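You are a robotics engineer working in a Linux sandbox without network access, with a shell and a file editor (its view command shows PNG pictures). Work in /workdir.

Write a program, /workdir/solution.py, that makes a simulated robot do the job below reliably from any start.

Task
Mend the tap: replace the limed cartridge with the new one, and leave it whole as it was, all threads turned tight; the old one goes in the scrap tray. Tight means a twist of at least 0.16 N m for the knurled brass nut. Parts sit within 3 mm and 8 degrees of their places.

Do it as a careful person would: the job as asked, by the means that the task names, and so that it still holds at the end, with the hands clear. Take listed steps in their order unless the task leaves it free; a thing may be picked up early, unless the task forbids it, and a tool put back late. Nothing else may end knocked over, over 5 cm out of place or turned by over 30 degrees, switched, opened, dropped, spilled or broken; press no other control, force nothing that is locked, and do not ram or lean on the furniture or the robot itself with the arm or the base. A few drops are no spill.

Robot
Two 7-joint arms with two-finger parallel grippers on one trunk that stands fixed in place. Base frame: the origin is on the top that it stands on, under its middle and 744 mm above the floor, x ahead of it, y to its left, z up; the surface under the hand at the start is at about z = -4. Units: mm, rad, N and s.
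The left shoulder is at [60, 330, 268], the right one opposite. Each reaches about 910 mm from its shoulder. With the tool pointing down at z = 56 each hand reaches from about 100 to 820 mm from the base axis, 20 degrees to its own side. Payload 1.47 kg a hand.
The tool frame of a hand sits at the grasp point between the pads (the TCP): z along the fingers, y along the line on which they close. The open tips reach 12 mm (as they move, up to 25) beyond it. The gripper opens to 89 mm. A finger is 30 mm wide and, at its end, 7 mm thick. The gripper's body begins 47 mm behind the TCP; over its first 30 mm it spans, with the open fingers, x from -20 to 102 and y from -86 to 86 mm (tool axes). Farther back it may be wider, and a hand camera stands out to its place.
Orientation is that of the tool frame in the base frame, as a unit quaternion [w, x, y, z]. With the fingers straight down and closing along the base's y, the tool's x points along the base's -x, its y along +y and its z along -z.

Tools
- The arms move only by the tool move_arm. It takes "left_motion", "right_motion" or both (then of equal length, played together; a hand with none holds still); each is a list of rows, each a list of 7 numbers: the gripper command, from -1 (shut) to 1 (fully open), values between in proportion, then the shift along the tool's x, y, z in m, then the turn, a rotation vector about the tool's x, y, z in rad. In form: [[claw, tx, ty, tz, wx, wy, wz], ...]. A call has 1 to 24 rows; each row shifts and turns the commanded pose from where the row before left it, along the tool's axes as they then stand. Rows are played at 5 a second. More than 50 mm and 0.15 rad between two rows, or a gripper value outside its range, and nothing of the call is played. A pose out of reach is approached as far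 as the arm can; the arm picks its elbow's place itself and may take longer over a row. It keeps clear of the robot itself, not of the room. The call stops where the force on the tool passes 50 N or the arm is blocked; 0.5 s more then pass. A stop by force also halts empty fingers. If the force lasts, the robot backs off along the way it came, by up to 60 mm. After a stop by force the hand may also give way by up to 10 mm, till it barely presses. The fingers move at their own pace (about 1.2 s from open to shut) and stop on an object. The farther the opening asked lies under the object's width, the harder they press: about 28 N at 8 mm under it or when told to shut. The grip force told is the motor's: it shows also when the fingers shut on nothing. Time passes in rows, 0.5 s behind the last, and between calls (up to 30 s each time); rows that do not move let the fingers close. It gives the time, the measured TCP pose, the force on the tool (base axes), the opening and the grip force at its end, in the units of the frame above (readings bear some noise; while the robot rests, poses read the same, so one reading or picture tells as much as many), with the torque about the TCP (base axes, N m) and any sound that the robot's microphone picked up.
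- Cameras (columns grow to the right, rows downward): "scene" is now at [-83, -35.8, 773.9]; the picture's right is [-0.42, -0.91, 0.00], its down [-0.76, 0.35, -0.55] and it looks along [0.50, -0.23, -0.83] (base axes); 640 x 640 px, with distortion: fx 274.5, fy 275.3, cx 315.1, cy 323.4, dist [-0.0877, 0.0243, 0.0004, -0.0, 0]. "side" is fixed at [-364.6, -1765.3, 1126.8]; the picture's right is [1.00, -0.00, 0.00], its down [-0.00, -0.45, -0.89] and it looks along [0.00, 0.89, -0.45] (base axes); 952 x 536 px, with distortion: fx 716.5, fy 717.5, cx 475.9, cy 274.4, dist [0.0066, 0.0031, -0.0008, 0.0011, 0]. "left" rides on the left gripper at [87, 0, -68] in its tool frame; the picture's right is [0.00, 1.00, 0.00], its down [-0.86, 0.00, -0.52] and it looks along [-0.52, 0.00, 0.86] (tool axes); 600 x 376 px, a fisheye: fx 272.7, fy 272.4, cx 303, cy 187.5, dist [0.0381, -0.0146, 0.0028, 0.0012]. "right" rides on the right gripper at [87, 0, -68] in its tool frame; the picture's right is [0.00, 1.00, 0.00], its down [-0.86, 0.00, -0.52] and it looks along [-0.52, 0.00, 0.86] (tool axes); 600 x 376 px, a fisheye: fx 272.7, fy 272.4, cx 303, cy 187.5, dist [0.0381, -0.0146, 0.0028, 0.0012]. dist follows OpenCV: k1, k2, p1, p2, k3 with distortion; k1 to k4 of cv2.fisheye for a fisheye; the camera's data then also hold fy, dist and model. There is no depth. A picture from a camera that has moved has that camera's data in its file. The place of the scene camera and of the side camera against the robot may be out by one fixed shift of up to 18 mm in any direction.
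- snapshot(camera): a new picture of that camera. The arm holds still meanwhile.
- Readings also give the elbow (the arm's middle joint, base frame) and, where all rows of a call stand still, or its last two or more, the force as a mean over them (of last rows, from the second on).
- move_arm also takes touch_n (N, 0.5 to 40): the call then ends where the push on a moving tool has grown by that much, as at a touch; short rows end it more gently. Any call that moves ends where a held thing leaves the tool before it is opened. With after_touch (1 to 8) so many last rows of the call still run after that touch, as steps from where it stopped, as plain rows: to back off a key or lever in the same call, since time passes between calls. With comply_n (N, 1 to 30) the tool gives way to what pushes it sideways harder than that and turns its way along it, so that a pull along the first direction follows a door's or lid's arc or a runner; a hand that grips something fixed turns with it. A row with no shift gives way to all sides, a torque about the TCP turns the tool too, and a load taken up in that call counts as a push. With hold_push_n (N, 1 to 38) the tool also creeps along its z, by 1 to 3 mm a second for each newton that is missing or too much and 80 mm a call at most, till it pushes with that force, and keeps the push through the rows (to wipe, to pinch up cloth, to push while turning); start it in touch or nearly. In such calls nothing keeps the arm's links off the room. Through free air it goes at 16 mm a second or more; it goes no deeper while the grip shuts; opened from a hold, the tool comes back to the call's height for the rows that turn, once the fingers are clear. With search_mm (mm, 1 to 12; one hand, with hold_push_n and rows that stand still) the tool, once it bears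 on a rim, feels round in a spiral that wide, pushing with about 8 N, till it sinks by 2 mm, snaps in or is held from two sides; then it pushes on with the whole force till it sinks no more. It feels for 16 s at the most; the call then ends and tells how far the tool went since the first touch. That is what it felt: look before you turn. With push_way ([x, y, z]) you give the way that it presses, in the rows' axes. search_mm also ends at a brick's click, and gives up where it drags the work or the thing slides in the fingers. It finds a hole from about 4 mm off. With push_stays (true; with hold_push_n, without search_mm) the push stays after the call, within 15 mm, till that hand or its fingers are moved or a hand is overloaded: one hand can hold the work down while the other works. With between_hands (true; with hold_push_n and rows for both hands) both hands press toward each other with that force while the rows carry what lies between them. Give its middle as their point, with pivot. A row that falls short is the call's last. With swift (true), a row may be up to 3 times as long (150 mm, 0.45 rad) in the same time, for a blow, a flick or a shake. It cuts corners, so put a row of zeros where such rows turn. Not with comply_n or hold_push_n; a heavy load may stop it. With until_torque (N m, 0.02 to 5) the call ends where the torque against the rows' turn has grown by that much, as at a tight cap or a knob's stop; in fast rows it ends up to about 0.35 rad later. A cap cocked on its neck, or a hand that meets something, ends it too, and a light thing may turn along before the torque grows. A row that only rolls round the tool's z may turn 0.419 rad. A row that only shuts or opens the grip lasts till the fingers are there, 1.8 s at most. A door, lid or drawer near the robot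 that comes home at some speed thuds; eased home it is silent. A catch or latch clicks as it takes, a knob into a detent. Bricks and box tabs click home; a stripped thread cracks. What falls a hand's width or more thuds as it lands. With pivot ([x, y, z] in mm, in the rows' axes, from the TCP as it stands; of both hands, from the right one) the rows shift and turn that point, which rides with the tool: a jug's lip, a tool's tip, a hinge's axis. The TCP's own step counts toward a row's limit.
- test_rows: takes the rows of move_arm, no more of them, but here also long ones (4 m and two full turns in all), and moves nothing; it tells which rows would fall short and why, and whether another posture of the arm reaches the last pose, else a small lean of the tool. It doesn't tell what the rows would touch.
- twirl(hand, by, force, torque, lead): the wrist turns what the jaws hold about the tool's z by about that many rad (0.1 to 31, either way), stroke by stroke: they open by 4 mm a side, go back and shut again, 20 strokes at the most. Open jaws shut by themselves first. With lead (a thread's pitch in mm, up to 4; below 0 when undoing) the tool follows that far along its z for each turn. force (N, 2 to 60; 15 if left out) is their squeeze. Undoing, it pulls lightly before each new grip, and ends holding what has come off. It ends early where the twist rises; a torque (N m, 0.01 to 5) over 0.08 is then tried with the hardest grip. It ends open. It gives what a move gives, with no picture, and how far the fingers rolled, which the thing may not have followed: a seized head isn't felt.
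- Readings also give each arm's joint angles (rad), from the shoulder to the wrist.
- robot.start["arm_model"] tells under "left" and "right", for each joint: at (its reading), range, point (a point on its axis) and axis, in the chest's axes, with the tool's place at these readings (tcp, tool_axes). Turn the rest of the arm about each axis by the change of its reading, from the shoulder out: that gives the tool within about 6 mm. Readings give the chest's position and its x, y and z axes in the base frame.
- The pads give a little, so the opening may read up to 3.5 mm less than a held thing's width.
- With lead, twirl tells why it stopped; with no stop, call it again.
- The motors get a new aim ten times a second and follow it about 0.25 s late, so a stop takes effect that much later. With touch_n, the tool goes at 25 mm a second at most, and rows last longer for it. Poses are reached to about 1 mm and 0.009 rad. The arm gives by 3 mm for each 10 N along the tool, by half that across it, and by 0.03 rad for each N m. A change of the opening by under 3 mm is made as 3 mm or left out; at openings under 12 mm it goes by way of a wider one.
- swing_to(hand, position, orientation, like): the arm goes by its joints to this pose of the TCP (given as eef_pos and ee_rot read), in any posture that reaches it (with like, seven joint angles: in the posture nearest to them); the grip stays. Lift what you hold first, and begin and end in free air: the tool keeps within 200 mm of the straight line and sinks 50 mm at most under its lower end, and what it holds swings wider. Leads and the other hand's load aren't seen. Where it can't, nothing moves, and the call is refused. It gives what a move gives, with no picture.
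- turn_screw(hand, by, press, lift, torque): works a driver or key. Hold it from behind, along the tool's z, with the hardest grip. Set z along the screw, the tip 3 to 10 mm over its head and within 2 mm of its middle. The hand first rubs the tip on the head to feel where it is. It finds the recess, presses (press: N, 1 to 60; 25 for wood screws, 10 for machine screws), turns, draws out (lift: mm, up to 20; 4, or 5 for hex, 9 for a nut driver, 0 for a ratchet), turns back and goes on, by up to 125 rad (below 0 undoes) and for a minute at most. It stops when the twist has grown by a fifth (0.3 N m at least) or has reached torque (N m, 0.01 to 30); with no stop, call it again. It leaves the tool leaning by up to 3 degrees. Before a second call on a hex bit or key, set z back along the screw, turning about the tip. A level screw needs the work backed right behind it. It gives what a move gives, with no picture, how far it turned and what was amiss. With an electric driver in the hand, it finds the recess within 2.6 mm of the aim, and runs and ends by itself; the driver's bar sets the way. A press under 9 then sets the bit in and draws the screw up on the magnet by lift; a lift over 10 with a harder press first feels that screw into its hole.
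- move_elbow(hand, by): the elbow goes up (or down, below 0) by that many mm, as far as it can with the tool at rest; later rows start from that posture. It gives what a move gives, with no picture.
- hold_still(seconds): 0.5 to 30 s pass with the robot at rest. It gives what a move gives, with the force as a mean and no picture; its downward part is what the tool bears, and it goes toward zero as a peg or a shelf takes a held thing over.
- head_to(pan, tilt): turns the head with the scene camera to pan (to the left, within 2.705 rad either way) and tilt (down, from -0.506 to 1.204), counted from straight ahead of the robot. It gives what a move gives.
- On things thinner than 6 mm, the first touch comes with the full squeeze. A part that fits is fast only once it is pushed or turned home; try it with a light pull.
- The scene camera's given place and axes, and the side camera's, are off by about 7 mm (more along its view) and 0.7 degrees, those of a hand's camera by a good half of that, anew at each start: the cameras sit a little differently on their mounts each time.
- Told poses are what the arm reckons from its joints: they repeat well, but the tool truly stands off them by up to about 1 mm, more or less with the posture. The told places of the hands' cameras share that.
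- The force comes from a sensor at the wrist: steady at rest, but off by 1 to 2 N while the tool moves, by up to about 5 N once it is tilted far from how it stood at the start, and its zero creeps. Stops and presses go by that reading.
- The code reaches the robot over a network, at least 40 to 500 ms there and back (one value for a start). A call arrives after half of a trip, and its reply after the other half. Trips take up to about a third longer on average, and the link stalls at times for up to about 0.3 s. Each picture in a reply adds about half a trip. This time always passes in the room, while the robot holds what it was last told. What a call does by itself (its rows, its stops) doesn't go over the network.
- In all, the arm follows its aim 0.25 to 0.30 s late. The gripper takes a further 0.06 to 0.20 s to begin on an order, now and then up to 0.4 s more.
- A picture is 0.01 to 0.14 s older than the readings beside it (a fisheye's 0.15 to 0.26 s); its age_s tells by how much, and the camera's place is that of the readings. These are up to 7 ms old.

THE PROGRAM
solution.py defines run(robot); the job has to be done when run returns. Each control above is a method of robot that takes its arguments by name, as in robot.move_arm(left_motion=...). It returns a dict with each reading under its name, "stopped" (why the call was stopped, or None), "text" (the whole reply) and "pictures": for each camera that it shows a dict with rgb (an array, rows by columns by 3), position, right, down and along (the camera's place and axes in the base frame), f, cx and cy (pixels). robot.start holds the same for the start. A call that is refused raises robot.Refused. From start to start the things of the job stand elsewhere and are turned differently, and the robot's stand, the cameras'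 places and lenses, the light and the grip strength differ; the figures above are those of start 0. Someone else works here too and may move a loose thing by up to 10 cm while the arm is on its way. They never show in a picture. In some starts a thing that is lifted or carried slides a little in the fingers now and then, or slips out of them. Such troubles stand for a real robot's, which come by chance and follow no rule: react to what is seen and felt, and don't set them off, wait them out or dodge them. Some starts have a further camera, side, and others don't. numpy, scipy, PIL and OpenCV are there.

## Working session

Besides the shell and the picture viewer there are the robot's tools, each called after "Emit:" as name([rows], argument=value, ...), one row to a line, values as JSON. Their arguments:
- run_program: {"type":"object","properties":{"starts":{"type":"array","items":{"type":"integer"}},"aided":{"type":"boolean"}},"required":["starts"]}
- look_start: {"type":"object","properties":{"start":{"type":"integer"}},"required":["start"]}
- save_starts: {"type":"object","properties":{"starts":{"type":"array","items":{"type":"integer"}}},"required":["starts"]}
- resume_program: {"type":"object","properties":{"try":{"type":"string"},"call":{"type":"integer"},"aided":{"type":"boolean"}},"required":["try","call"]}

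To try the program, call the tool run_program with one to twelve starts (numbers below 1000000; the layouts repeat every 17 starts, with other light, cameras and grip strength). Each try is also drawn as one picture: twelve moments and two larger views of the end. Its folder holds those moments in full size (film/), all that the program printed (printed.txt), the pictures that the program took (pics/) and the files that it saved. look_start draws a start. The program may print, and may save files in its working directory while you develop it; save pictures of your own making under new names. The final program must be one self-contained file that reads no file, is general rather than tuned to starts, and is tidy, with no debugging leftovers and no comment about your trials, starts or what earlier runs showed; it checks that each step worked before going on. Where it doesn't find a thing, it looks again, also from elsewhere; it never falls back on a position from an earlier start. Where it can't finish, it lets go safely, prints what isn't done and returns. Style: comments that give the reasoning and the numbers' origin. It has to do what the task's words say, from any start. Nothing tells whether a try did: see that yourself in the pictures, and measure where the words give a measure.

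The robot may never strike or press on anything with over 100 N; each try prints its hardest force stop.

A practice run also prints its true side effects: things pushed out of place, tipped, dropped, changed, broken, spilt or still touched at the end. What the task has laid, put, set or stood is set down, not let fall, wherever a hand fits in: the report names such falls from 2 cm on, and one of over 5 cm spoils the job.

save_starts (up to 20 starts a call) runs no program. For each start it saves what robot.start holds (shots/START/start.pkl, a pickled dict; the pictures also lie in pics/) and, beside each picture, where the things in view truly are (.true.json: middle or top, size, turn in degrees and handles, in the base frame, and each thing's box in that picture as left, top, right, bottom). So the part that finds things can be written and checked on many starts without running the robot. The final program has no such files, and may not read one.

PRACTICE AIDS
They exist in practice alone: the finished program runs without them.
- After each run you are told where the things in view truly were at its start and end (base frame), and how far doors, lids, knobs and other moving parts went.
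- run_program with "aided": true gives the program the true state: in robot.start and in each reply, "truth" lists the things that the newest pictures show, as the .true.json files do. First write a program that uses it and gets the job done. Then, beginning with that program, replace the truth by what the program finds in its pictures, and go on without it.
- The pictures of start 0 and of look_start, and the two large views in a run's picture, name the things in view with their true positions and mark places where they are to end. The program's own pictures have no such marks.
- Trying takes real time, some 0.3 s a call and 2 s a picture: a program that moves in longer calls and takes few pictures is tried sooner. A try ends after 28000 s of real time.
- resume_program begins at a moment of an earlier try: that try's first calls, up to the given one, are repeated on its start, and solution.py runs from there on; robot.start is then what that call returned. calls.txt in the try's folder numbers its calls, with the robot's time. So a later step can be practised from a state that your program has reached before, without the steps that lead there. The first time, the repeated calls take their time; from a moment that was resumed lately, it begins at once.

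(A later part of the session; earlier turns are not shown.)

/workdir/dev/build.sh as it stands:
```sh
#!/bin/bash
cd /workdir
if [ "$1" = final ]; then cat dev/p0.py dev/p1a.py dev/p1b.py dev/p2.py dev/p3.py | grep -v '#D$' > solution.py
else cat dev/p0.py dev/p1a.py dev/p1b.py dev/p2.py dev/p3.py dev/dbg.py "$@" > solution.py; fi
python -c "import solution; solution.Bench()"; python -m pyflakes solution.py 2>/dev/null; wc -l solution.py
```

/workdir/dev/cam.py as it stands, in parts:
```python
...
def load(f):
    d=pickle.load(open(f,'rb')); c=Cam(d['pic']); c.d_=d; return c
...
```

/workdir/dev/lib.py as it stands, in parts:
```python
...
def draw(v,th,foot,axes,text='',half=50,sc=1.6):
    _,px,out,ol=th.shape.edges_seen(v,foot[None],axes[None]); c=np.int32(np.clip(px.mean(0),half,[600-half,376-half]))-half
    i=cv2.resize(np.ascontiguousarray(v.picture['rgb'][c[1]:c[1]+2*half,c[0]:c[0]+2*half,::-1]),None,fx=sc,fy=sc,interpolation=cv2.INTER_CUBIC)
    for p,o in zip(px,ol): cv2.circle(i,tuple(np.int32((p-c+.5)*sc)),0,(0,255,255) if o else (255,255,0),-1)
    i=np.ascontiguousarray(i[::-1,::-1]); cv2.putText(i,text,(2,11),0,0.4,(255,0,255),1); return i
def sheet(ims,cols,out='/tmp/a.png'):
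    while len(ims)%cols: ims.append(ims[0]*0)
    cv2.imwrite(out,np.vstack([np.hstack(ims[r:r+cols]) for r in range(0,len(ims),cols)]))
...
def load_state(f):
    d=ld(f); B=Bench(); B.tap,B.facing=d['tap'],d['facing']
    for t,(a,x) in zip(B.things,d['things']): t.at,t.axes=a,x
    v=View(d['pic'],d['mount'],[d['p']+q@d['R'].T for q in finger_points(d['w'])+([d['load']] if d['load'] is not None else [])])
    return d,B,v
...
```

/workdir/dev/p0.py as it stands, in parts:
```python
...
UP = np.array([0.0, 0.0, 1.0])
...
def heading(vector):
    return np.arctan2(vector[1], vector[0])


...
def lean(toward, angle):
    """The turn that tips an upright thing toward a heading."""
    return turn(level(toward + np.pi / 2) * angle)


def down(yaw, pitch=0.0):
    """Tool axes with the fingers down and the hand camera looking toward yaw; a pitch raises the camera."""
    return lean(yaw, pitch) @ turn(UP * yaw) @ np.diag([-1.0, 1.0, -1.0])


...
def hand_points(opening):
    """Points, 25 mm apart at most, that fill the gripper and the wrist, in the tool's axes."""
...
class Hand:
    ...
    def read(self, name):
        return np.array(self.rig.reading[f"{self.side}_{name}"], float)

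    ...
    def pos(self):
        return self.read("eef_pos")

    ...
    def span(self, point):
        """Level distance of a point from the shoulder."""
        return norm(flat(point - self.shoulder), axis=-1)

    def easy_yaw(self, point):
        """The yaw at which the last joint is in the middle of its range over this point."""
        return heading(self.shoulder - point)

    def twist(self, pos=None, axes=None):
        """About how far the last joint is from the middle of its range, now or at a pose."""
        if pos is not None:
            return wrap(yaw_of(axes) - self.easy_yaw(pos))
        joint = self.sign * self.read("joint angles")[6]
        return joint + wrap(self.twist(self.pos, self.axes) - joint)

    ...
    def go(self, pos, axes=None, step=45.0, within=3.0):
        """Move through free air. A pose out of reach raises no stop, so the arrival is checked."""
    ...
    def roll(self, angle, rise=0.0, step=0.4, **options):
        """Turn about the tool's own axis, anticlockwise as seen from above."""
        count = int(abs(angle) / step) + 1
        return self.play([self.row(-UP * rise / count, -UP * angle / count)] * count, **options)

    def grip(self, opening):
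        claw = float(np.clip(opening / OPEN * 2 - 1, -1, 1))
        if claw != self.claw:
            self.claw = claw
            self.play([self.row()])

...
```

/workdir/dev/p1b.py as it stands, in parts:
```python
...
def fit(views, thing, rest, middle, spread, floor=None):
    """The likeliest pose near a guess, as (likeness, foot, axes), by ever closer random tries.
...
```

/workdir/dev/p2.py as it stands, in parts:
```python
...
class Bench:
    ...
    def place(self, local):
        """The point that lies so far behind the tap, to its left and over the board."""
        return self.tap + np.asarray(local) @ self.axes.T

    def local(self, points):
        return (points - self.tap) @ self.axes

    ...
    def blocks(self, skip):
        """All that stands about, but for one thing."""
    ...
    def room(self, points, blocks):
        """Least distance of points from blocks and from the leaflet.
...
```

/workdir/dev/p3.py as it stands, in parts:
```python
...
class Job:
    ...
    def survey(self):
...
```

View /workdir/runs/017_start3/film.png

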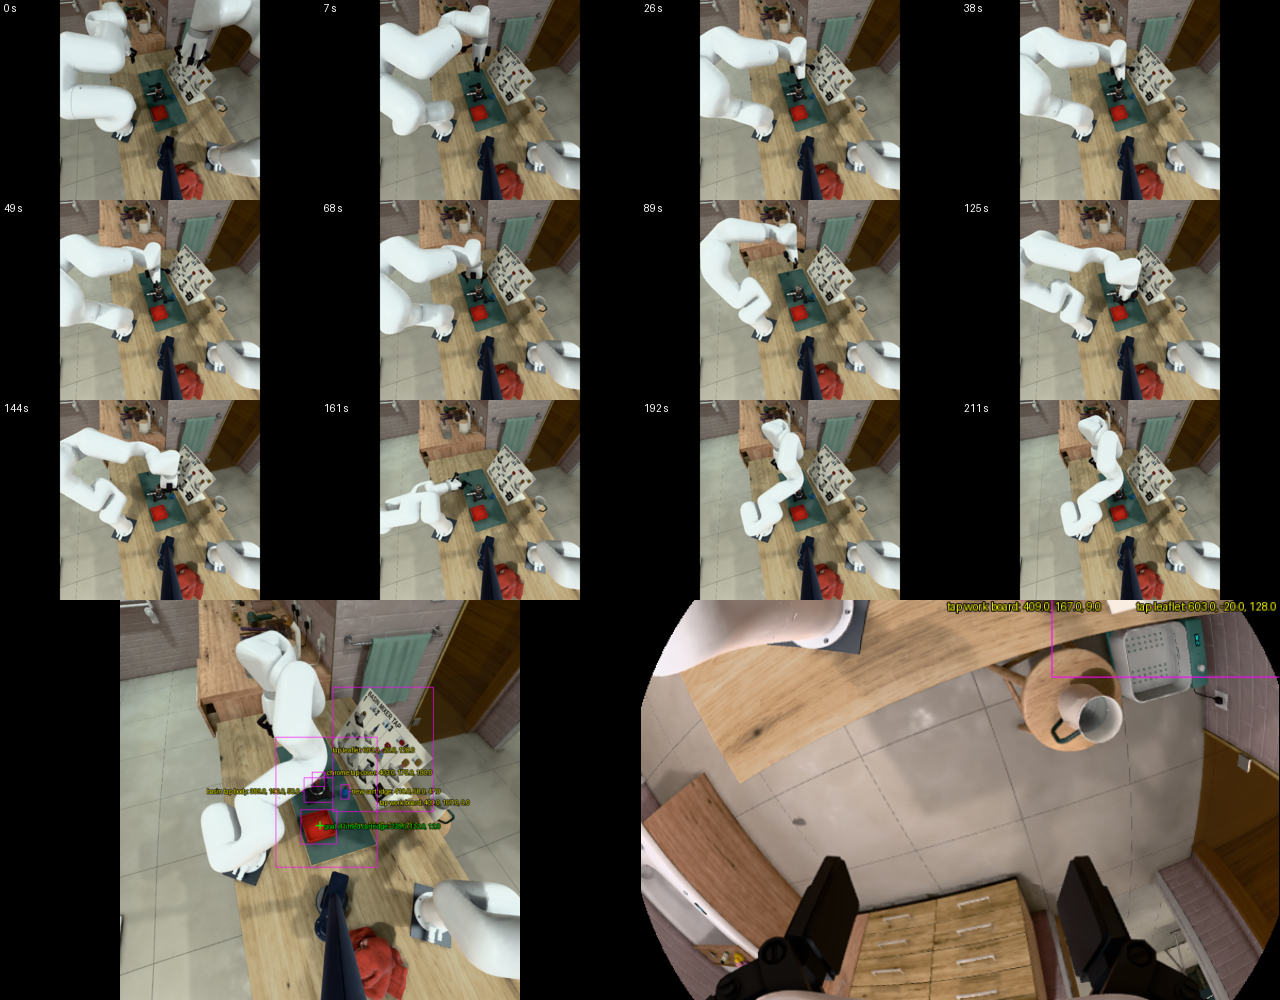

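```bash
cd /workdir && python - <<'E'
import pickle,pprint
s=pickle.load(open('shots/0/start.pkl','rb'))
for side in ('left','right'):
    m=s['arm_model'][side]
    print(side, type(m), m.keys() if isinstance(m,dict) else '')
    pprint.pprint(m,width=200,compact=True)
E
cat > /tmp/t_post.py <<'E'
def run(robot):
    job=Job(robot); job.survey(); h=job.hand; B=job.bench
    def J(t): print(t,h.pos.round().tolist(),'span',round(h.span(h.pos)),h.read('joint angles').round(2).tolist(),'elb',h.read('elbow').round().tolist())
    for loc in ([0,170,0],[-60,200,0]):
      p=B.place(loc)
      for tw in (2.0,1.5,1.0,0.6,-0.6,-1.0,-1.5,-2.0,0.0):
        yaw=h.easy_yaw(p)+tw
        try:
            h.grip(50)
            h.go(p+UP*220,down(yaw)); J(f'tw {tw} up   ')
            h.go(p+UP*220,down(yaw,1.1)); J('   leaned')
            z=[z for z in (40,70,100,130,160,190) if B.room(p+UP*z+hand_points(50)@down(yaw,1.1).T,B.blocks(None))>8][0]
            h.go(p+UP*z,down(yaw,1.1)); J('   low   ')
            h.go(p+UP*220,down(yaw,1.1))
            h.go(p+UP*220,down(yaw)); J('   back  ')
        except Trouble as e:
            print(e); J('FAIL')
            q=[h.sign*0,0,0,1.3,0,1.3,0]; q[0]=-h.sign*heading(p-h.shoulder)
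            job.rig.reading=robot.swing_to(hand=h.side,position=list(map(float,p+UP*300)),orientation=list(map(float,np.roll(Rotation.from_matrix(down(h.easy_yaw(p))).as_quat(),1))),like=list(map(float,q))); J('swung')
      break
    print('\n'*3000)
E
dev/build.sh /tmp/t_post.py
```

```text
left <class 'dict'> dict_keys(['at', 'range', 'point', 'axis', 'slides', 'tcp', 'tool_axes'])
{'at': [0.49672, 0.17802, 0.23422, 1.55806, -0.04154, 1.40953, -2.40611],
 'axis': [[0.0, 0.0, -1.0], [0.4766, 0.8791, 0.0], [-0.1557, 0.0844, -0.9842], [0.6644, 0.7462, -0.0411], [-0.7329, 0.6613, 0.1598], [0.6699, 0.7424, -0.0001], [-0.0006, 0.0006, 1.0]],
 'point': [[60.0, 330.0, 0.0], [60.0, 330.0, 0.0], [105.6, 305.3, 288.4], [144.0, 270.6, 279.4], [406.4, 38.2, 301.1], [406.4, 38.2, 301.1], [462.8, -12.8, 204.1]],
 'range': [[-3.05433, 3.05433], [-2.02458, 2.05949], [-3.05433, 3.05433], [-0.05236, 3.15905], [-3.05433, 3.05433], [-1.65806, 3.10669], [-3.05433, 3.05433]],
 'slides': [False, False, False, False, False, False, False],
 'tcp': [462.9, -12.9, 54.3],
 'tool_axes': [[-1.0, -0.0014, -0.0006], [-0.0014, 1.0, -0.0006], [0.0006, -0.0006, -1.0]]}
right <class 'dict'> dict_keys(['at', 'range', 'point', 'axis', 'slides', 'tcp', 'tool_axes'])
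{'at': [-1.08786, -0.41294, 0.50143, 1.98601, 0.19618, 1.5242, 2.51135],
 'axis': [[0.0, 0.0, 1.0], [0.8857, 0.4643, 0.0], [-0.1864, 0.3555, 0.9159], [0.5722, 0.7971, -0.1929], [0.806, -0.59, -0.0474], [0.5907, 0.8069, 0.0018], [0.0004, 0.0019, -1.0]],
 'point': [[60.0, -330.0, 0.0], [60.0, -330.0, 0.0], [5.4, -225.9, 268.4], [47.3, -251.5, 286.9], [335.1, -443.6, 346.6], [335.1, -443.6, 346.6], [396.5, -488.3, 249.5]],
 'range': [[-3.05433, 3.05433], [-2.02458, 2.05949], [-3.05433, 3.05433], [-0.05236, 3.15905], [-3.05433, 3.05433], [-1.65806, 3.10669], [-3.05433, 3.05433]],
 'slides': [False, False, False, False, False, False, False],
 'tcp': [396.6, -488.0, 99.7],
 'tool_axes': [[-1.0, 0.0018, -0.0004], [0.0018, 1.0, 0.0019], [0.0004, 0.0019, -1.0]]}
1412 solution.py
```

Emit:
run_program(starts=[3,11], aided=true)

```text
start 3: the program ran to its end; ended at 132 s after 62 calls; force stops 0; side effects: none; picture: runs/018_start3/film.png
truly, at the start (base frame, mm): new cartridge middle [410.0, 58.0, 47.0], turned 126.0 degrees; chrome tap cover middle [403.0, 175.0, 100.0], turned -145.0 degrees; black tap lever middle [386.0, 199.0, 140.0], turned -145.0 degrees; scrap tray top [239.0, 122.0, 12.0], turned -145.0 degrees; basin tap body middle [389.0, 196.0, 50.0], turned -145.0 degrees; tap leaflet middle [603.0, -20.0, 128.0], turned -142.0 degrees; tap work board middle [409.0, 167.0, 9.0], turned -145.0 degrees; scrap tray middle [239.0, 122.0, 20.0], turned -145.0 degrees
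truly, at the end (base frame, mm): new cartridge middle [410.0, 58.0, 47.0], turned 126.0 degrees; chrome tap cover middle [403.0, 175.0, 100.0], turned -145.0 degrees; black tap lever middle [386.0, 199.0, 140.0], turned -145.0 degrees; scrap tray top [239.0, 122.0, 12.0], turned -145.0 degrees; basin tap body middle [389.0, 196.0, 50.0], turned -145.0 degrees; tap work board middle [409.0, 167.0, 9.0], turned -145.0 degrees; tap leaflet middle [603.0, -20.0, 128.0], turned -142.0 degrees; scrap tray middle [239.0, 122.0, 20.0], turned -145.0 degrees

start 11: the program crashed; ended at 75 s after 39 calls; force stops 0; side effects: none; picture: runs/018_start11/film.png
truly, at the start (base frame, mm): new cartridge middle [404.0, -210.0, 46.0], turned -160.0 degrees; chrome tap cover middle [288.0, -34.0, 99.0], turned -82.0 degrees; black tap lever middle [259.0, -38.0, 140.0], turned -82.0 degrees; scrap tray top [260.0, -205.0, 11.0], turned -82.0 degrees; tap leaflet middle [565.0, 73.0, 128.0], turned -87.0 degrees; basin tap body middle [264.0, -38.0, 49.0], turned -82.0 degrees; tap work board middle [298.0, -33.0, 8.0], turned -82.0 degrees; scrap tray middle [260.0, -205.0, 20.0], turned -82.0 degrees
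truly, at the end (base frame, mm): new cartridge middle [404.0, -210.0, 46.0], turned -160.0 degrees; chrome tap cover middle [288.0, -34.0, 99.0], turned -82.0 degrees; black tap lever middle [259.0, -38.0, 140.0], turned -82.0 degrees; scrap tray top [260.0, -205.0, 11.0], turned -82.0 degrees; basin tap body middle [264.0, -38.0, 49.0], turned -82.0 degrees; tap work board middle [298.0, -33.0, 8.0], turned -82.0 degrees; tap leaflet middle [565.0, 73.0, 128.0], turned -87.0 degrees; scrap tray middle [260.0, -205.0, 20.0], turned -82.0 degrees
3, -1.99] elb [102.0, -250.0, 552.0]
   leaned [266.0, 135.0, 228.0] span 508 [0.68, 0.72, 0.18, 1.28, 0.68, 1.93, -2.31] elb [235.0, -177.0, 454.0]
   low    [267.0, 135.0, 197.0] span 509 [0.68, 0.75, 0.18, 1.31, 0.66, 1.87, -2.35] elb [239.0, -173.0, 447.0]
   back   [267.0, 135.0, 228.0] span 509 [1.04, 0.13, 0.12, 1.88, -0.01, 1.13, -1.99] elb [101.0, -249.0, 552.0]
tw 1.5 up    [267.0, 134.0, 228.0] span 508 [1.05, 0.13, 0.1, 1.89, -0.02, 1.12, -1.49] elb [100.0, -250.0, 552.0]
   leaned [267.0, 136.0, 228.0] span 510 [0.71, 0.37, 0.03, 1.82, 0.99, 1.54, -2.27] elb [177.0, -227.0, 522.0]
   low    [266.0, 135.0, 197.0] span 509 [0.71, 0.42, 0.04, 1.84, 0.99, 1.5, -2.32] elb [185.0, -220.0, 515.0]
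   back   [268.0, 136.0, 228.0] span 510 [1.06, 0.13, 0.1, 1.88, -0.01, 1.12, -1.49] elb [100.0, -249.0, 552.0]
tw 1.0 up    [266.0, 134.0, 227.0] span 508 [1.07, 0.13, 0.09, 1.89, -0.01, 1.12, -0.98] elb [99.0, -249.0, 552.0]
   leaned [267.0, 135.0, 228.0] span 509 [0.82, 0.07, -0.04, 2.25, 1.34, 1.13, -2.22] elb [111.0, -278.0, 557.0]
   low    [267.0, 134.0, 138.0] span 509 [0.89, 0.26, -0.1, 2.26, 1.46, 1.09, -2.45] elb [144.0, -235.0, 537.0]
   back   [268.0, 134.0, 228.0] span 509 [1.08, 0.13, 0.08, 1.89, -0.0, 1.12, -1.0] elb [99.0, -250.0, 552.0]
tw 0.6 up    [267.0, 136.0, 228.0] span 509 [1.09, 0.13, 0.07, 1.88, -0.01, 1.13, -0.59] elb [99.0, -248.0, 552.0]
   leaned [267.0, 135.0, 227.0] span 509 [1.08, -0.11, -0.13, 2.46, 1.73, 0.7, -2.23] elb [75.0, -317.0, 565.0]
   low    [266.0, 135.0, 138.0] span 509 [1.05, 0.12, -0.13, 2.46, 1.96, 0.8, -2.54] elb [108.0, -259.0, 553.0]
   back   [267.0, 136.0, 227.0] span 510 [1.12, 0.13, 0.04, 1.89, 0.0, 1.12, -0.6] elb [98.0, -248.0, 552.0]
tw -0.6 up    [266.0, 135.0, 226.0] span 509 [1.15, 0.13, 0.0, 1.88, -0.0, 1.13, 0.6] elb [97.0, -247.0, 551.0]
   leaned [268.0, 134.0, 228.0] span 509 [1.09, -0.12, 0.25, 2.46, -1.73, 0.67, 2.23] elb [55.0, -312.0, 565.0]
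Traceback (most recent call last):
  File "solution.py", line 1403, in run
    z=[z for z in (40,70,100,130,160,190) if B.room(p+UP*z+hand_points(50)@down(yaw,1.1).T,B.blocks(None))>8][0]
      ~~~~~~~~~~~~~~~~~~~~~~~~~~~~~~~~~~~~~~~~~~~~~~~~~~~~~~~~~~~~~~~~~~~~~~~~~~~~~~~~~~~~~~~~~~~~~~~~~~~~~~~^^^
IndexError: list index out of range
```

```bash
cd /workdir && grep -v '^$' runs/018_start3/printed.txt | tail -n +7 | cut -c1-200
```

```text
tw 2.0 up    [543.0, 272.0, 228.0] span 486 [-0.29, 0.06, 0.42, 1.98, -0.02, 1.11, 2.02] elb [129.0, 328.0, 558.0]
   leaned [543.0, 272.0, 229.0] span 487 [0.23, 0.67, 0.38, 1.37, -0.89, 2.06, 2.49] elb [270.0, 261.0, 468.0]
   low    [542.0, 273.0, 198.0] span 485 [0.22, 0.7, 0.36, 1.41, -0.88, 2.01, 2.53] elb [276.0, 261.0, 460.0]
   back   [542.0, 272.0, 228.0] span 485 [-0.33, 0.06, 0.46, 1.98, -0.03, 1.11, 2.02] elb [129.0, 329.0, 558.0]
tw 1.5 up    [543.0, 271.0, 229.0] span 487 [-0.33, 0.06, 0.46, 1.97, -0.03, 1.11, 1.52] elb [130.0, 329.0, 557.0]
   leaned [543.0, 273.0, 228.0] span 486 [0.06, 0.36, 0.57, 1.9, -1.11, 1.68, 2.37] elb [203.0, 294.0, 527.0]
   low    [543.0, 272.0, 138.0] span 486 [0.1, 0.53, 0.51, 1.92, -1.17, 1.62, 2.53] elb [244.0, 285.0, 498.0]
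   back   [544.0, 271.0, 228.0] span 487 [-0.36, 0.07, 0.5, 1.97, -0.04, 1.11, 1.53] elb [130.0, 330.0, 557.0]
tw 1.0 up    [543.0, 273.0, 228.0] span 486 [-0.37, 0.07, 0.5, 1.97, -0.04, 1.12, 1.02] elb [130.0, 330.0, 557.0]
   leaned [543.0, 271.0, 228.0] span 487 [-0.25, 0.0, 0.76, 2.33, -1.33, 1.12, 2.23] elb [106.0, 304.0, 561.0]
   low    [542.0, 273.0, 138.0] span 486 [-0.27, 0.3, 0.82, 2.34, -1.56, 1.27, 2.49] elb [186.0, 326.0, 537.0]
   back   [544.0, 272.0, 228.0] span 487 [-0.41, 0.07, 0.54, 1.97, -0.04, 1.11, 1.02] elb [130.0, 331.0, 557.0]
tw 0.6 up    [543.0, 272.0, 228.0] span 486 [-0.42, 0.06, 0.55, 1.98, -0.04, 1.11, 0.63] elb [129.0, 330.0, 558.0]
   leaned [542.0, 273.0, 227.0] span 485 [-1.12, -0.85, 1.24, 2.6, -1.08, -0.06, 1.96] elb [15.0, 120.0, 474.0]
   low    [544.0, 273.0, 139.0] span 487 [-1.34, -1.27, 1.54, 2.63, -0.85, -0.39, 2.13] elb [48.0, 46.0, 355.0]
   back   [542.0, 271.0, 228.0] span 485 [-0.37, 0.06, 0.5, 1.98, -0.03, 1.11, 0.62] elb [128.0, 329.0, 558.0]
tw -0.6 up    [544.0, 273.0, 229.0] span 487 [-0.39, 0.07, 0.52, 1.97, -0.04, 1.11, -0.56] elb [130.0, 331.0, 557.0]
   leaned [543.0, 273.0, 228.0] span 486 [-0.26, -0.19, 0.16, 2.54, 1.74, 0.74, -2.22] elb [57.0, 321.0, 566.0]
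   low    [543.0, 272.0, 48.0] span 486 [-0.31, 0.36, 0.17, 2.47, 2.1, 0.87, -2.86] elb [206.0, 368.0, 525.0]
   back   [544.0, 273.0, 228.0] span 487 [-0.38, 0.06, 0.5, 1.98, -0.03, 1.11, -0.58] elb [130.0, 330.0, 557.0]
tw -1.0 up    [543.0, 272.0, 228.0] span 486 [-0.38, 0.06, 0.51, 1.97, -0.03, 1.11, -0.98] elb [130.0, 330.0, 557.0]
   leaned [543.0, 272.0, 228.0] span 486 [-0.51, -0.0, 0.24, 2.33, 1.33, 1.12, -2.24] elb [110.0, 344.0, 561.0]
   low    [543.0, 272.0, 48.0] span 486 [-0.54, 0.49, 0.3, 2.28, 1.48, 0.95, -2.69] elb [224.0, 410.0, 503.0]
   back   [543.0, 272.0, 228.0] span 487 [-0.38, 0.07, 0.52, 1.97, -0.04, 1.11, -0.97] elb [130.0, 330.0, 557.0]
tw -1.5 up    [543.0, 272.0, 228.0] span 486 [-0.39, 0.06, 0.52, 1.98, -0.03, 1.1, -1.48] elb [129.0, 330.0, 558.0]
   leaned [543.0, 273.0, 229.0] span 486 [-0.75, 0.34, 0.5, 1.92, 0.87, 1.44, -2.23] elb [181.0, 409.0, 529.0]
   low    [542.0, 273.0, 48.0] span 486 [-0.67, 0.72, 0.43, 1.93, 0.82, 1.16, -2.48] elb [253.0, 455.0, 457.0]
   back   [543.0, 273.0, 228.0] span 486 [-0.42, 0.07, 0.55, 1.97, -0.04, 1.11, -1.47] elb [130.0, 331.0, 557.0]
tw -2.0 up    [543.0, 271.0, 229.0] span 487 [-0.43, 0.07, 0.56, 1.97, -0.04, 1.11, -1.97] elb [130.0, 331.0, 557.0]
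   leaned [543.0, 272.0, 228.0] span 487 [-0.64, 0.7, 0.57, 1.43, 0.49, 1.8, -2.23] elb [255.0, 441.0, 464.0]
   low    [542.0, 273.0, 80.0] span 486 [-0.59, 0.92, 0.51, 1.48, 0.39, 1.59, -2.38] elb [291.0, 455.0, 408.0]
   back   [543.0, 272.0, 229.0] span 486 [-0.45, 0.06, 0.58, 1.98, -0.04, 1.1, -1.97] elb [128.0, 331.0, 558.0]
tw 0.0 up    [543.0, 272.0, 228.0] span 486 [-0.35, 0.06, 0.48, 1.97, -0.03, 1.11, 0.02] elb [129.0, 330.0, 558.0]
   leaned [543.0, 272.0, 229.0] span 486 [0.88, -0.09, -0.72, 2.83, 0.1, -0.72, -0.11] elb [96.0, 341.0, 563.0]
   low    [543.0, 272.0, 48.0] span 487 [0.67, 0.89, -0.56, 2.62, -0.04, -1.36, 0.46] elb [278.0, 192.0, 417.0]
   back   [543.0, 273.0, 228.0] span 487 [-0.31, 0.06, 0.43, 1.98, -0.02, 1.1, 0.01] elb [129.0, 329.0, 558.0]
```

```bash
cd /workdir && grep -v '^$' runs/017_start11/printed.txt | cut -c1-260 | sed -n '11,24p'; echo; grep -v '^$' runs/017_start2/printed.txt | cut -c1-260 | grep -A8 INJECT; echo; grep -v '^$' runs/017_start7/printed.txt | cut -c1-260 | grep -A14 'INJECT nut'; grep -v '^$' runs/017_start7/printed.txt | cut -c1-260 | grep -A8 'INJECT new'
```

```text
INJECT lever 19 -111
Trying again: the lever slipped in the fingers.
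RETRY t 52.0 r [311.3, -54.7, 187.2] yaw -172 F [-0.2, 0.8, -0.4] M [-0.03, -0.07, 0.0] w 0.0  | lever [258.0, -122.0, 20.0] y-88.0 t180 in [-63.4, 58.5, 167.0] []
SIGHT lever pic 10 merit 0.65 [227.3, -123.3, 32.0] tilt 180 err [-1.2, -0.1, -0.5] truetilt 180 dyaw -179.6
SIGHT lever pic 14 merit 0.63 [228.5, -123.1, 32.0] tilt 180 err [-0.0, -0.2, -0.5] truetilt 180 dyaw 179.8
take t 111.5 r [228.2, -128.6, 53.0] yaw 92 F [-1.8, -1.7, 5.2] M [-0.02, -0.14, -0.07] w 31.9  | lever [257.0, -122.0, 20.0] y-88.0 t180 in [7.6, -29.1, 32.5] []
down t 127.2 r [218.0, 109.6, 31.8] yaw 168 F [0.0, -0.5, 0.6] M [0.06, -0.05, 0.15] w 31.9  | lever [256.0, 131.0, 24.0] y-15.0 t94 in [7.8, -29.1, 32.5] []
Trying again: the right arm does not reach [238. 106. 203.].
RETRY t 136.0 r [177.0, 118.0, 150.9] yaw 168 F [0.1, -0.2, 0.5] M [0.07, -0.04, 0.13] w 88.8  | lever [254.0, 132.0, 20.0] y80.0 t90 in [-84.1, -30.4, 123.6] []
Trying again: the right arm does not reach [238. 106. 203.].
RETRY t 143.0 r [177.0, 118.0, 150.9] yaw 168 F [0.3, -0.4, 0.4] M [0.08, -0.04, 0.15] w 88.8  | lever [254.0, 132.0, 20.0] y80.0 t90 in [-84.1, -30.4, 123.6] []
Trying again: the right arm does not reach [238. 106. 203.].
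RETRY t 150.2 r [177.0, 118.0, 150.9] yaw 168 F [0.3, -0.3, 0.2] M [0.07, -0.06, 0.14] w 88.8  | lever [254.0, 132.0, 20.0] y80.0 t90 in [-84.1, -30.4, 123.6] []
Trying again: the right arm does not reach [238. 106. 203.].

INJECT nut 11 0
Trying again: the nut slipped in the fingers.
RETRY t 177.0 r [255.1, -99.5, 185.9] yaw -12 F [0.0, -0.1, 0.1] M [0.02, 0.04, 0.0] w 0.0  | nut [282.0, -126.0, 125.0] y111.0 t33 in [-31.9, -20.0, 60.9] []
SIGHT nut pic 12 merit 0.28 [280.2, -129.7, 91.9] tilt 0 err [-1.8, -3.7, -15.1] truetilt 33
SIGHT nut pic 16 merit 0.38 [282.3, -121.9, 107.4] tilt 0 err [0.3, 4.1, 0.4] truetilt 33
SIGHT nut pic 20 merit 0.37 [283.2, -135.5, 108.5] tilt 0 err [1.2, -9.5, 1.5] truetilt 33
Trying again: the nut is nowhere to be seen.
RETRY t 216.3 r [315.4, -298.7, 201.2] yaw 78 F [0.0, -0.2, 0.0] M [0.05, 0.04, 0.0] w 88.3  | nut [282.0, -126.0, 125.0] y111.0 t33 in [-162.4, 67.7, 76.1] []
SIGHT nut pic 24 merit 0.28 [281.0, -129.5, 93.1] tilt 0 err [-1.0, -3.5, -13.9] truetilt 33

INJECT nut 45 100
Trying again: the nut slipped in the fingers.
RETRY t 194.0 l [536.6, 38.7, 187.8] yaw -87 F [0.1, -0.3, -0.1] M [0.03, 0.03, 0.0] w 0.0  | nut [445.0, 21.0, 25.0] y8.0 t180 in [-13.0, -92.8, 162.5] []
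SIGHT nut pic 12 merit 0.54 [445.5, 20.2, 42.6] tilt 180 err [0.5, -0.8, -0.4] truetilt 180
SIGHT nut pic 16 merit 0.54 [445.3, 20.2, 42.6] tilt 180 err [0.3, -0.8, -0.4] truetilt 180
take t 246.6 l [440.1, 18.7, 35.2] yaw 15 F [0.1, -0.3, 0.3] M [0.03, 0.05, 0.02] w 46.4  | nut [446.0, 20.0, 25.0] y8.0 t180 in [-1.5, -0.4, 11.8] []
down t 268.7 l [352.3, -73.1, 36.8] yaw -109 F [-0.2, 0.2, 1.7] M [0.02, 0.03, 0.0] w 46.4  | nut [356.0, -64.0, 31.0] y-174.0 t94 in [-0.7, 0.5, 11.4] []
SIGHT nut pic 21 merit 0.52 [351.9, -82.8, 29.6] tilt 90 err [-0.2, 0.2, -0.4] truetilt 90
take t 307.4 l [360.9, -57.2, 41.2] yaw -110 F [0.4, 0.2, 0.9] M [0.0, 0.08, -0.03] w 45.6  | nut [358.0, -66.0, 30.0] y160.0 t90 in [-4.2, 0.2, 13.9] []
RETRY not bare
SIGHT lever pic 26 merit 0.65 [389.5, 80.0, 10.6] tilt 13 err [-0.3, -0.3, 0.0] truetilt 13 dyaw 0.7
SIGHT cover pic 26 merit 0.53 [288.4, 74.2, 7.1] tilt 0 err [0.4, 1.2, 0.1] truetilt 0
down t 356.5 l [350.8, -73.4, 36.6] yaw -109 F [-0.1, 0.2, 1.3] M [0.0, 0.03, -0.01] w 45.6  | nut [355.0, -63.0, 27.0] y84.0 t4 in [-3.5, 0.5, 14.3] []
SIGHT nut pic 31 merit 0.78 [354.5, -65.1, 7.1] tilt 0 err [-0.5, -1.1, 0.1] truetilt 0
still nut pic 32 merit 0.81 [354.0, -65.4, 7.1] tilt 0 err [-1.0, -1.4, 0.1] truetilt 0
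INJECT new cartridge 62 167
Trying again: the new cartridge slipped in the fingers.
RETRY t 531.9 l [512.8, -15.2, 165.1] yaw 96 F [0.3, 0.1, 0.6] M [0.0, 0.09, -0.01] w 0.0  | new cartridge [426.0, -7.0, 22.0] y89.0 t90 in [-17.9, 85.8, 142.8] []
SIGHT new cartridge pic 43 merit 0.78 [464.8, -8.4, 22.1] tilt 90 err [-0.4, -0.8, 0.1] truetilt 90
take t 573.8 l [433.2, -8.1, 42.4] yaw -1 F [0.3, 0.5, 1.1] M [-0.04, 0.08, -0.03] w 29.6  | new cartridge [426.0, -8.0, 22.0] y90.0 t90 in [14.5, 0.1, 16.0] []
down t 594.3 l [648.0, 113.5, 41.5] yaw 171 F [0.3, 0.2, 0.7] M [0.04, 0.01, 0.0] w 29.6  | new cartridge [669.0, 111.0, 47.0] y-156.0 t4 in [14.5, -0.7, 16.3] []
Trying again: the left arm does not reach [662. 112. 202.].
RETRY t 605.1 l [624.3, 118.0, 189.4] yaw -137 F [0.2, 0.1, 0.5] M [-0.02, 0.07, -0.01] w 88.8  | new cartridge [666.0, 111.0, 46.0] y-156.0 t0 in [-52.6, 33.3, 135.9] []
Trying again: the left arm does not reach [662. 112. 202.].
```

```bash
cd /workdir && grep -h -B1 -A2 -i "slipped" runs/01[1-6]*/printed.txt | cut -c1-250 | head -70
```

```text
 carry t 354.3 r [293.8, -25.3, 189.1] yaw -4 F [0.1, -0.4, 0.1] M [0.1, 0.01, 0.01] w 0.0  | nut [295.0, -22.0, 26.0] y49.0 t0 in [-1.6, 3.1, 163.1] []
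Not done: the nut slipped out of the fingers
END t 354.3 r [293.8, -25.3, 189.1] yaw -4 F [0.1, -0.4, 0.1] M [0.1, 0.01, 0.01] w 0.0  | lever [216.0, 24.0, 17.0] y-83.0 t13 in [80.1, 43.9, 172.5] | cover [270.0, 113.0, 30.0] y-74.0 t0 in [32.0, 136.2, 159.5] | nut [295.0, -22.0, 26.0] y49.0 t0 
END t 360.8 r [248.9, -154.3, 290.1] yaw -137 F [-0.1, -0.3, -0.2] M [0.09, -0.06, 0.01] w 88.4  | lever [216.0, 24.0, 17.0] y-83.0 t13 in [95.9, -154.0, 273.0] | cover [270.0, 113.0, 30.0] y-74.0 t0 in [196.2, -182.1, 260.6] | nut [295.0, -22.0, 26.
--
 carry t 162.6 l [406.9, 312.3, 187.3] yaw -138 F [0.1, -0.2, -0.1] M [-0.13, 0.05, 0.02] w 40.6  | nut [412.0, 319.0, 25.0] y7.0 t0 in [9.0, -1.6, 162.3] ['heard: thud']
Not done: the nut slipped out of the fingers
END t 162.6 l [406.9, 312.3, 187.3] yaw -138 F [0.1, -0.2, -0.1] M [-0.13, 0.05, 0.02] w 40.6  | lever [509.0, 294.0, 16.0] y-143.0 t13 in [64.3, 81.9, 171.1] | cover [613.0, 296.0, 29.0] y-124.0 t0 in [142.7, 150.2, 157.7] | nut [412.0, 319.0, 25.0]
END t 167.8 l [376.3, 167.0, 286.6] yaw 153 F [0.1, -0.5, -0.4] M [-0.09, 0.05, 0.01] w 88.9  | lever [509.0, 294.0, 16.0] y-143.0 t13 in [59.9, -170.4, 272.6] | cover [613.0, 296.0, 29.0] y-124.0 t0 in [151.4, -220.0, 260.2] | nut [412.0, 319.0, 25.
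--
 carry t 635.7 l [594.2, 294.8, 188.6] yaw 165 F [-0.2, -0.2, -0.2] M [0.01, 0.05, 0.0] w 0.0  | lever [591.0, 296.0, 18.0] y-100.0 t13 in [-42.0, -0.4, 165.4] []
Not done: the lever slipped out of the fingers
END t 635.7 l [594.2, 294.8, 188.6] yaw 165 F [-0.2, -0.2, -0.2] M [0.01, 0.05, 0.0] w 0.0  | lever [591.0, 296.0, 18.0] y-100.0 t13 in [-42.0, -0.4, 165.4] | cover [415.0, 200.0, 101.0] y154.0 t0 in [-164.5, 138.0, 51.7] | new cartridge [415.0, 200.
END t 642.4 l [415.6, 200.4, 289.1] yaw 160 F [-0.1, -0.1, 0.5] M [0.0, 0.07, 0.0] w 88.4  | lever [591.0, 296.0, 18.0] y-100.0 t13 in [131.2, -149.6, 271.7] | cover [415.0, 200.0, 101.0] y154.0 t0 in [-0.7, 1.0, 188.1] | limed cartridge [268.0, 124.
--
  EVENT t 177.1 r [139.7, 70.0, 77.9] yaw -22 F [0.4, 0.2, -0.7] M [-0.03, 0.01, 0.01] w 30.4  ['stopped in row 1 (right hand): the held thing left the tool; the commanded pose is now the']
Trying again: the nut slipped in the fingers.
RETRY t 177.1 r [139.7, 70.0, 77.9] yaw -22 F [0.4, 0.2, -0.7] M [-0.03, 0.01, 0.01] w 30.4  | nut [139.0, 71.0, 26.0] y82.0 t0 in [1.1, 0.7, 51.9] ['stopped in row 1 (right hand): the held thing left the tool; the commanded pose is now the']
SIGHT nut pic 12 merit 0.69 [140.1, 70.5, 8.3] tilt 0 err [1.1, -0.5, 0.3] truetilt 0
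--
  EVENT t 223.0 r [142.3, 70.0, 189.1] yaw -68 F [0.3, 0.1, -0.4] M [-0.02, 0.02, 0.0] w 32.0  ['heard: thud', 'stopped in row 11 (right hand): the held thing left the tool; the commanded pose is now th']
Trying again: the nut slipped in the fingers.
RETRY t 223.0 r [142.3, 70.0, 189.1] yaw -68 F [0.3, 0.1, -0.4] M [-0.02, 0.02, 0.0] w 32.0  | nut [149.0, 70.0, 26.0] y79.0 t0 in [-1.8, 6.1, 163.1] ['heard: thud', 'stopped in row 11 (right hand): the held thing left the tool; the commanded pose is
SIGHT nut pic 18 merit 0.72 [150.6, 70.1, 8.3] tilt 0 err [1.6, 0.1, 0.3] truetilt 0
--
  EVENT t 345.6 r [270.6, -176.8, 147.2] yaw -108 F [0.2, -0.1, -0.1] M [-0.05, -0.02, 0.01] w 0.0  ['stopped in row 7 (right hand): the held thing left the tool; the commanded pose is now the']
Trying again: the limed cartridge slipped in the fingers.
RETRY t 345.6 r [270.6, -176.8, 147.2] yaw -108 F [0.2, -0.1, -0.1] M [-0.05, -0.02, 0.01] w 0.0  | limed cartridge [330.0, -190.0, 23.0] y21.0 t90 in [14.4, 61.2, 123.2] ['stopped in row 7 (right hand): the held thing left the tool; the commanded po
SIGHT limed cartridge pic 26 merit 0.72 [319.9, -153.1, 23.3] tilt 90 err [0.9, -0.7, 0.3] truetilt 90
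```

```bash
cd /workdir && cat > /tmp/t.py <<'E'
exec(open('/workdir/dev/lib.py').read())
ims=[]
for n0 in (9,13,17):
    S=[load_state(f'runs/017_start2/{n:03d}.pkl') for n in range(n0,n0+4)]
    B=S[-1][1]; V=[s[2] for s in S]; part=B.nut
    for t in (0,0.3,0.55,0.8):
        play=(part.meets-part.seat)/2; t0=time.time()
        m,f,a=fit(V,part,lean(0,t),B.tap+UP*(part.seat+play)+part.shape.middle,[3+12*t,3+12*t,play+5,np.pi if t else 0])
        print(n0,t,round(m,2),f+a@part.shape.middle,a[:,2],round(time.time()-t0,1))
        if t==0.55: ims+=[draw(v,part,f,a,f'{m:.2f}',half=70) for v in V]
sheet(ims,4)
E
python /tmp/t.py
```

```text
9 0 0.28 [ 280.24 -129.67  109.64] [0. 0. 1.] 0.2
9 0.3 0.42 [ 282.15 -123.22  123.97] [0.07 0.29 0.96] 0.6
9 0.55 0.58 [ 281.47 -125.12  127.05] [0.11 0.51 0.85] 0.7
9 0.8 0.43 [ 280.73 -126.69  128.71] [0.2  0.69 0.7 ] 0.5
13 0 0.38 [ 282.35 -121.87  125.14] [0. 0. 1.] 0.2
13 0.3 0.48 [ 282.06 -122.04  125.37] [0.13 0.27 0.96] 0.5
13 0.55 0.65 [ 281.37 -124.36  126.27] [0.15 0.5  0.85] 0.6
13 0.8 0.54 [ 280.77 -121.07  129.45] [0.22 0.68 0.7 ] 0.4
17 0 0.37 [ 283.22 -135.52  126.2 ] [0. 0. 1.] 0.2
17 0.3 0.42 [ 280.68 -130.71  124.68] [ 0.28 -0.1   0.96] 0.4
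17 0.55 0.41 [ 281.93 -129.75  122.59] [ 0.02 -0.52  0.85] 0.7
17 0.8 0.41 [ 281.35 -129.29  123.11] [0.04 0.72 0.7 ] 0.4
```

View /tmp/a.png

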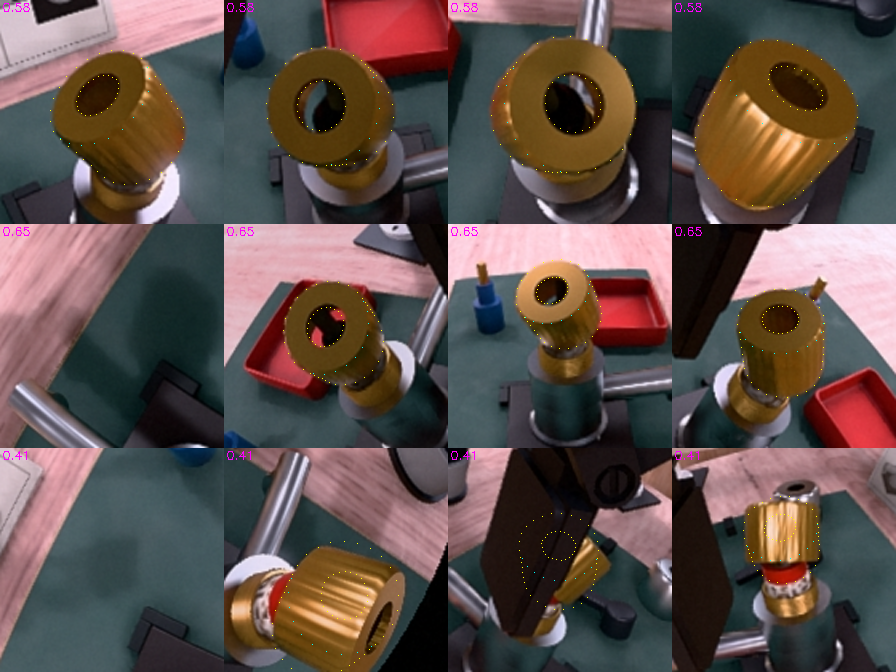

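```bash
cd /workdir && ls runs/015_start1 | tr '\n' ' '; cat dev/t2.py; cat dev/mkcal.py
```

```text
01_cal.pkl 02_cal.pkl 03_cal.pkl 04_cal.pkl 05_held_lever.pkl 06_parked_lever.pkl 07_held_cover.pkl 08_parked_cover.pkl 09_held_nut.pkl 10_parked_nut.pkl 11_held_ring.pkl 12_parked_ring.pkl 13_held_limed.pkl 14_tray.pkl 15_parked_limed.pkl 16_find_new.pkl 17_around_new.pkl 18_gripped_new.pkl 19_over_new.pkl 20_unpressed_new.pkl 21_after_new.pkl 22_find_ring.pkl 23_around_ring.pkl 24_around_ring.pkl 25_gripped_ring.pkl 26_over_ring.pkl 27_unpressed_ring.pkl 28_after_ring.pkl 29_find_nut.pkl 30_around_nut.pkl 31_around_nut.pkl 32_gripped_nut.pkl 33_end.pkl 34_end.pkl calls.txt film film.png pics printed.txt solution.py def run(robot):
    rig=Rig(robot); h,o=Hand(rig,'left'),Hand(rig,'right'); h.claw=-1.0
    tap=np.array([403.,175,8]); a=np.radians(-145+90); n='limed cartridge'
    N=Part('new cartridge',15,78.4,18,36,60,84,0,38); N.at=np.array([410.,58,8]); B=Bench(tap,a,[N]); B.tray=np.array([239.,122,8])
    h.say('start',n,'body')
    for i in range(4): h.roll(0.03); h.say('twist',n,'body')
    h.shift(UP*4.5); h.say('pull',n,'body')
    for i in range(4): h.roll(0.15); h.say('twist',n,'body')
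    h.relax()
    poses=B.holding_poses(o,h); o.grip(0)
    for p,R in poses:
        way=[(p-R[:,2]*180+UP*10,R),(p+UP*10,R)]
        if o.can_reach(way): break
    for w in way: o.go(*w)
    o.touch_down(18); o.shift(-UP*8); o.say('hold')
    for i in range(24):
        h.shift(UP*(1.5 if i else 4)); h.say('pull',n,'body'); print('    helper',o.force.round(1))
exec(open('/workdir/dev/lib.py').read())
C={}
for s in (1,3,4,5,6,7,8,9,10,13,14,15):
    c=T(start_truth(s),'cover'); a=np.radians(c['yaw']+90); mid=np.array(c['centre'])-UP*92+level(a)*10
    L=[l for l in open(f'runs/015_start{s}/printed.txt') if l.startswith('REF')][0]
    mid[2]=float(re.search(r'\[(.*?)\]',L).group(1).split(',')[2])-144.5-tip_reach(0)
    D=[ld(g) for g in sorted(glob.glob(f'/workdir/runs/015_start{s}/*cal.pkl'))]
    C[s]=calibrate([View(d['pic']) for d in D],mid,a,True)
    print(s,C[s][0]-mid,np.degrees(C[s][2][:3]),C[s][2][3:],[(n,[np.subtract(T(d,n)['centre'],T(start_truth(s),n)['centre'])[:2].tolist() for d in D if T(d,n)][-1:]) for n in ('tray','new cartridge') if T(start_truth(s),n)])
pickle.dump(C,open('/tmp/cal015.pkl','wb'))
for s in range(17):
    st=start_truth(s); c=T(st,'cover'); a=np.radians(c['yaw']+90); B=Bench(np.array(c['centre'])-UP*92,a,[])
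    print(s,B.tap,round(np.degrees(wrap(a))),T(st,'lever')['yaw']-c['yaw'],[B.local(np.array(T(st,n)['centre']))[:2].round() for n in ('tray','new cartridge') if T(st,n)])
```

```bash
cd /workdir && cat > /tmp/t.py <<'E'
exec(open('/workdir/dev/lib.py').read())
def test(run,last,names):
    S=[load_state(f'runs/{run}/{n:03d}.pkl') for n in range(last-3,last+1)]
    B=S[-1][1]; V=[s[2] for s in S]
    for nm in names:
        part=getattr(B,nm); r=[]
        for t in (0,0.3,0.55,0.8):
            play=(part.meets-part.seat)/2
            m,f,a=fit(V,part,lean(0,t),B.tap+UP*(part.seat+play)+part.shape.middle,[3+12*t,3+12*t,play+5,np.pi if t or nm=='lever' else 0]); r.append((round(m,2),B.local(f+a@part.shape.middle).round().tolist()))
        print(run,last,B.local(S[0][0]['p'])[:2].round(),nm,r)
for last in (10,14,18): test('017_start3',last,['lever'])
test('017_start11',10,['lever'])
for last in (12,16,21,26,31): test('017_start7',last,['cover','nut'])
test('017_start7',43,['cover','nut','ring','limed','new'])
for last in (12,18): test('016_start0',last,['cover','nut'])
test('016_start0',26,['cover','nut','ring','limed'])
E
python /tmp/t.py | sed 's/np.float64//g'
```

```text
017_start3 10 [-33.  -8.] lever [((0.23), [0.0, -6.0, 122.0]), ((0.25), [-3.0, -3.0, 121.0]), ((0.25), [-0.0, -7.0, 124.0]), ((0.27), [2.0, -4.0, 122.0])]
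017_start3 14 [  1. 171.] lever [((0.26), [-4.0, 0.0, 130.0]), ((0.29), [-7.0, -4.0, 122.0]), ((0.32), [10.0, 6.0, 128.0]), ((0.35), [-5.0, -4.0, 120.0])]
017_start3 18 [   0. -169.] lever [((0.24), [6.0, -10.0, 127.0]), ((0.21), [10.0, 3.0, 121.0]), ((0.27), [5.0, -1.0, 121.0]), ((0.31), [6.0, -7.0, 121.0])]
017_start11 10 [ 20. -23.] lever [((0.23), [-2.0, 7.0, 121.0]), ((0.28), [-5.0, 3.0, 104.0]), ((0.25), [8.0, -2.0, 123.0]), ((0.29), [-2.0, 7.0, 117.0])]
017_start7 12 [15. -5.] cover [((0.23), [3.0, 1.0, 91.0]), ((0.32), [2.0, -1.0, 79.0]), ((0.31), [1.0, 0.0, 69.0]), ((0.3), [-1.0, -3.0, 67.0])]
017_start7 12 [15. -5.] nut [((0.31), [4.0, 3.0, 82.0]), ((0.33), [-6.0, -3.0, 76.0]), ((0.3), [6.0, -1.0, 68.0]), ((0.3), [-5.0, 7.0, 70.0])]
017_start7 16 [-1. 87.] cover [((0.24), [-1.0, 3.0, 89.0]), ((0.33), [1.0, -0.0, 78.0]), ((0.32), [1.0, -2.0, 68.0]), ((0.34), [-5.0, -3.0, 71.0])]
017_start7 16 [-1. 87.] nut [((0.29), [-4.0, -5.0, 83.0]), ((0.31), [-4.0, -4.0, 70.0]), ((0.32), [-4.0, -3.0, 73.0]), ((0.32), [0.0, -4.0, 79.0])]
017_start7 21 [-71. 186.] cover [((0.32), [-3.0, -4.0, 80.0]), ((0.38), [-1.0, 4.0, 81.0]), ((0.38), [-0.0, 3.0, 81.0]), ((0.35), [-2.0, 7.0, 84.0])]
017_start7 21 [-71. 186.] nut [((0.31), [-5.0, -4.0, 84.0]), ((0.31), [-0.0, -11.0, 74.0]), ((0.35), [4.0, 1.0, 74.0]), ((0.38), [-0.0, -6.0, 76.0])]
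017_start7 26 [-70. 145.] cover [((0.24), [-5.0, 3.0, 84.0]), ((0.37), [-2.0, 4.0, 82.0]), ((0.36), [1.0, 4.0, 83.0]), ((0.35), [-15.0, 3.0, 84.0])]
017_start7 26 [-70. 145.] nut [((0.26), [7.0, 2.0, 87.0]), ((0.28), [4.0, -2.0, 86.0]), ((0.32), [-8.0, -2.0, 80.0]), ((0.28), [-13.0, -1.0, 80.0])]
017_start7 31 [-70. 182.] cover [((0.32), [-2.0, -5.0, 78.0]), ((0.37), [-2.0, -2.0, 81.0]), ((0.38), [-1.0, 4.0, 83.0]), ((0.36), [2.0, -3.0, 75.0])]
017_start7 31 [-70. 182.] nut [((0.31), [-3.0, -6.0, 81.0]), ((0.31), [-2.0, -6.0, 79.0]), ((0.37), [6.0, 1.0, 72.0]), ((0.37), [3.0, -5.0, 80.0])]
017_start7 43 [-39.  21.] cover [((0.25), [-2.0, 3.0, 74.0]), ((0.32), [2.0, 2.0, 68.0]), ((0.3), [-0.0, -0.0, 68.0]), ((0.34), [1.0, 1.0, 66.0])]
017_start7 43 [-39.  21.] nut [((0.29), [1.0, -5.0, 65.0]), ((0.29), [6.0, -4.0, 70.0]), ((0.37), [4.0, -2.0, 62.0]), ((0.34), [-0.0, -7.0, 70.0])]
017_start7 43 [-39.  21.] ring [((0.23), [1.0, -0.0, 84.0]), ((0.24), [1.0, -1.0, 84.0]), ((0.24), [1.0, -1.0, 82.0]), ((0.23), [1.0, -6.0, 85.0])]
017_start7 43 [-39.  21.] limed [((0.25), [-14.0, 0.0, 87.0]), ((0.29), [-4.0, 5.0, 90.0]), ((0.35), [-2.0, 2.0, 89.0]), ((0.31), [-13.0, 1.0, 88.0])]
017_start7 43 [-39.  21.] new [((0.2), [0.0, -1.0, 82.0]), ((0.22), [-5.0, -2.0, 77.0]), ((0.24), [-3.0, 1.0, 87.0]), ((0.23), [-3.0, 2.0, 85.0])]
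016_start0 12 [-70. 199.] cover [((0.29), [-0.0, -8.0, 78.0]), ((0.32), [-1.0, -2.0, 83.0]), ((0.3), [1.0, 7.0, 86.0]), ((0.29), [-4.0, -15.0, 85.0])]
016_start0 12 [-70. 199.] nut [((0.31), [-2.0, -4.0, 82.0]), ((0.31), [2.0, -2.0, 88.0]), ((0.37), [-1.0, -2.0, 74.0]), ((0.42), [-1.0, -0.0, 78.0])]
016_start0 18 [-69. 199.] cover [((0.29), [-0.0, -5.0, 81.0]), ((0.31), [-1.0, -1.0, 84.0]), ((0.28), [3.0, 5.0, 84.0]), ((0.31), [1.0, 12.0, 88.0])]
016_start0 18 [-69. 199.] nut [((0.31), [-2.0, -2.0, 84.0]), ((0.31), [1.0, 2.0, 91.0]), ((0.35), [-1.0, -1.0, 75.0]), ((0.41), [-1.0, 0.0, 80.0])]
016_start0 26 [-15. -78.] cover [((0.28), [2.0, 0.0, 71.0]), ((0.38), [-1.0, -1.0, 70.0]), ((0.37), [1.0, -0.0, 69.0]), ((0.34), [-1.0, 4.0, 69.0])]
016_start0 26 [-15. -78.] nut [((0.42), [-3.0, -3.0, 62.0]), ((0.42), [1.0, -4.0, 64.0]), ((0.4), [5.0, -3.0, 66.0]), ((0.35), [4.0, 2.0, 59.0])]
016_start0 26 [-15. -78.] ring [((0.23), [0.0, 0.0, 85.0]), ((0.24), [-0.0, 1.0, 85.0]), ((0.24), [1.0, -0.0, 85.0]), ((0.24), [-7.0, 4.0, 86.0])]
016_start0 26 [-15. -78.] limed [((0.25), [-6.0, -11.0, 97.0]), ((0.3), [-3.0, -4.0, 103.0]), ((0.34), [-2.0, 7.0, 84.0]), ((0.3), [-10.0, -1.0, 90.0])]
```

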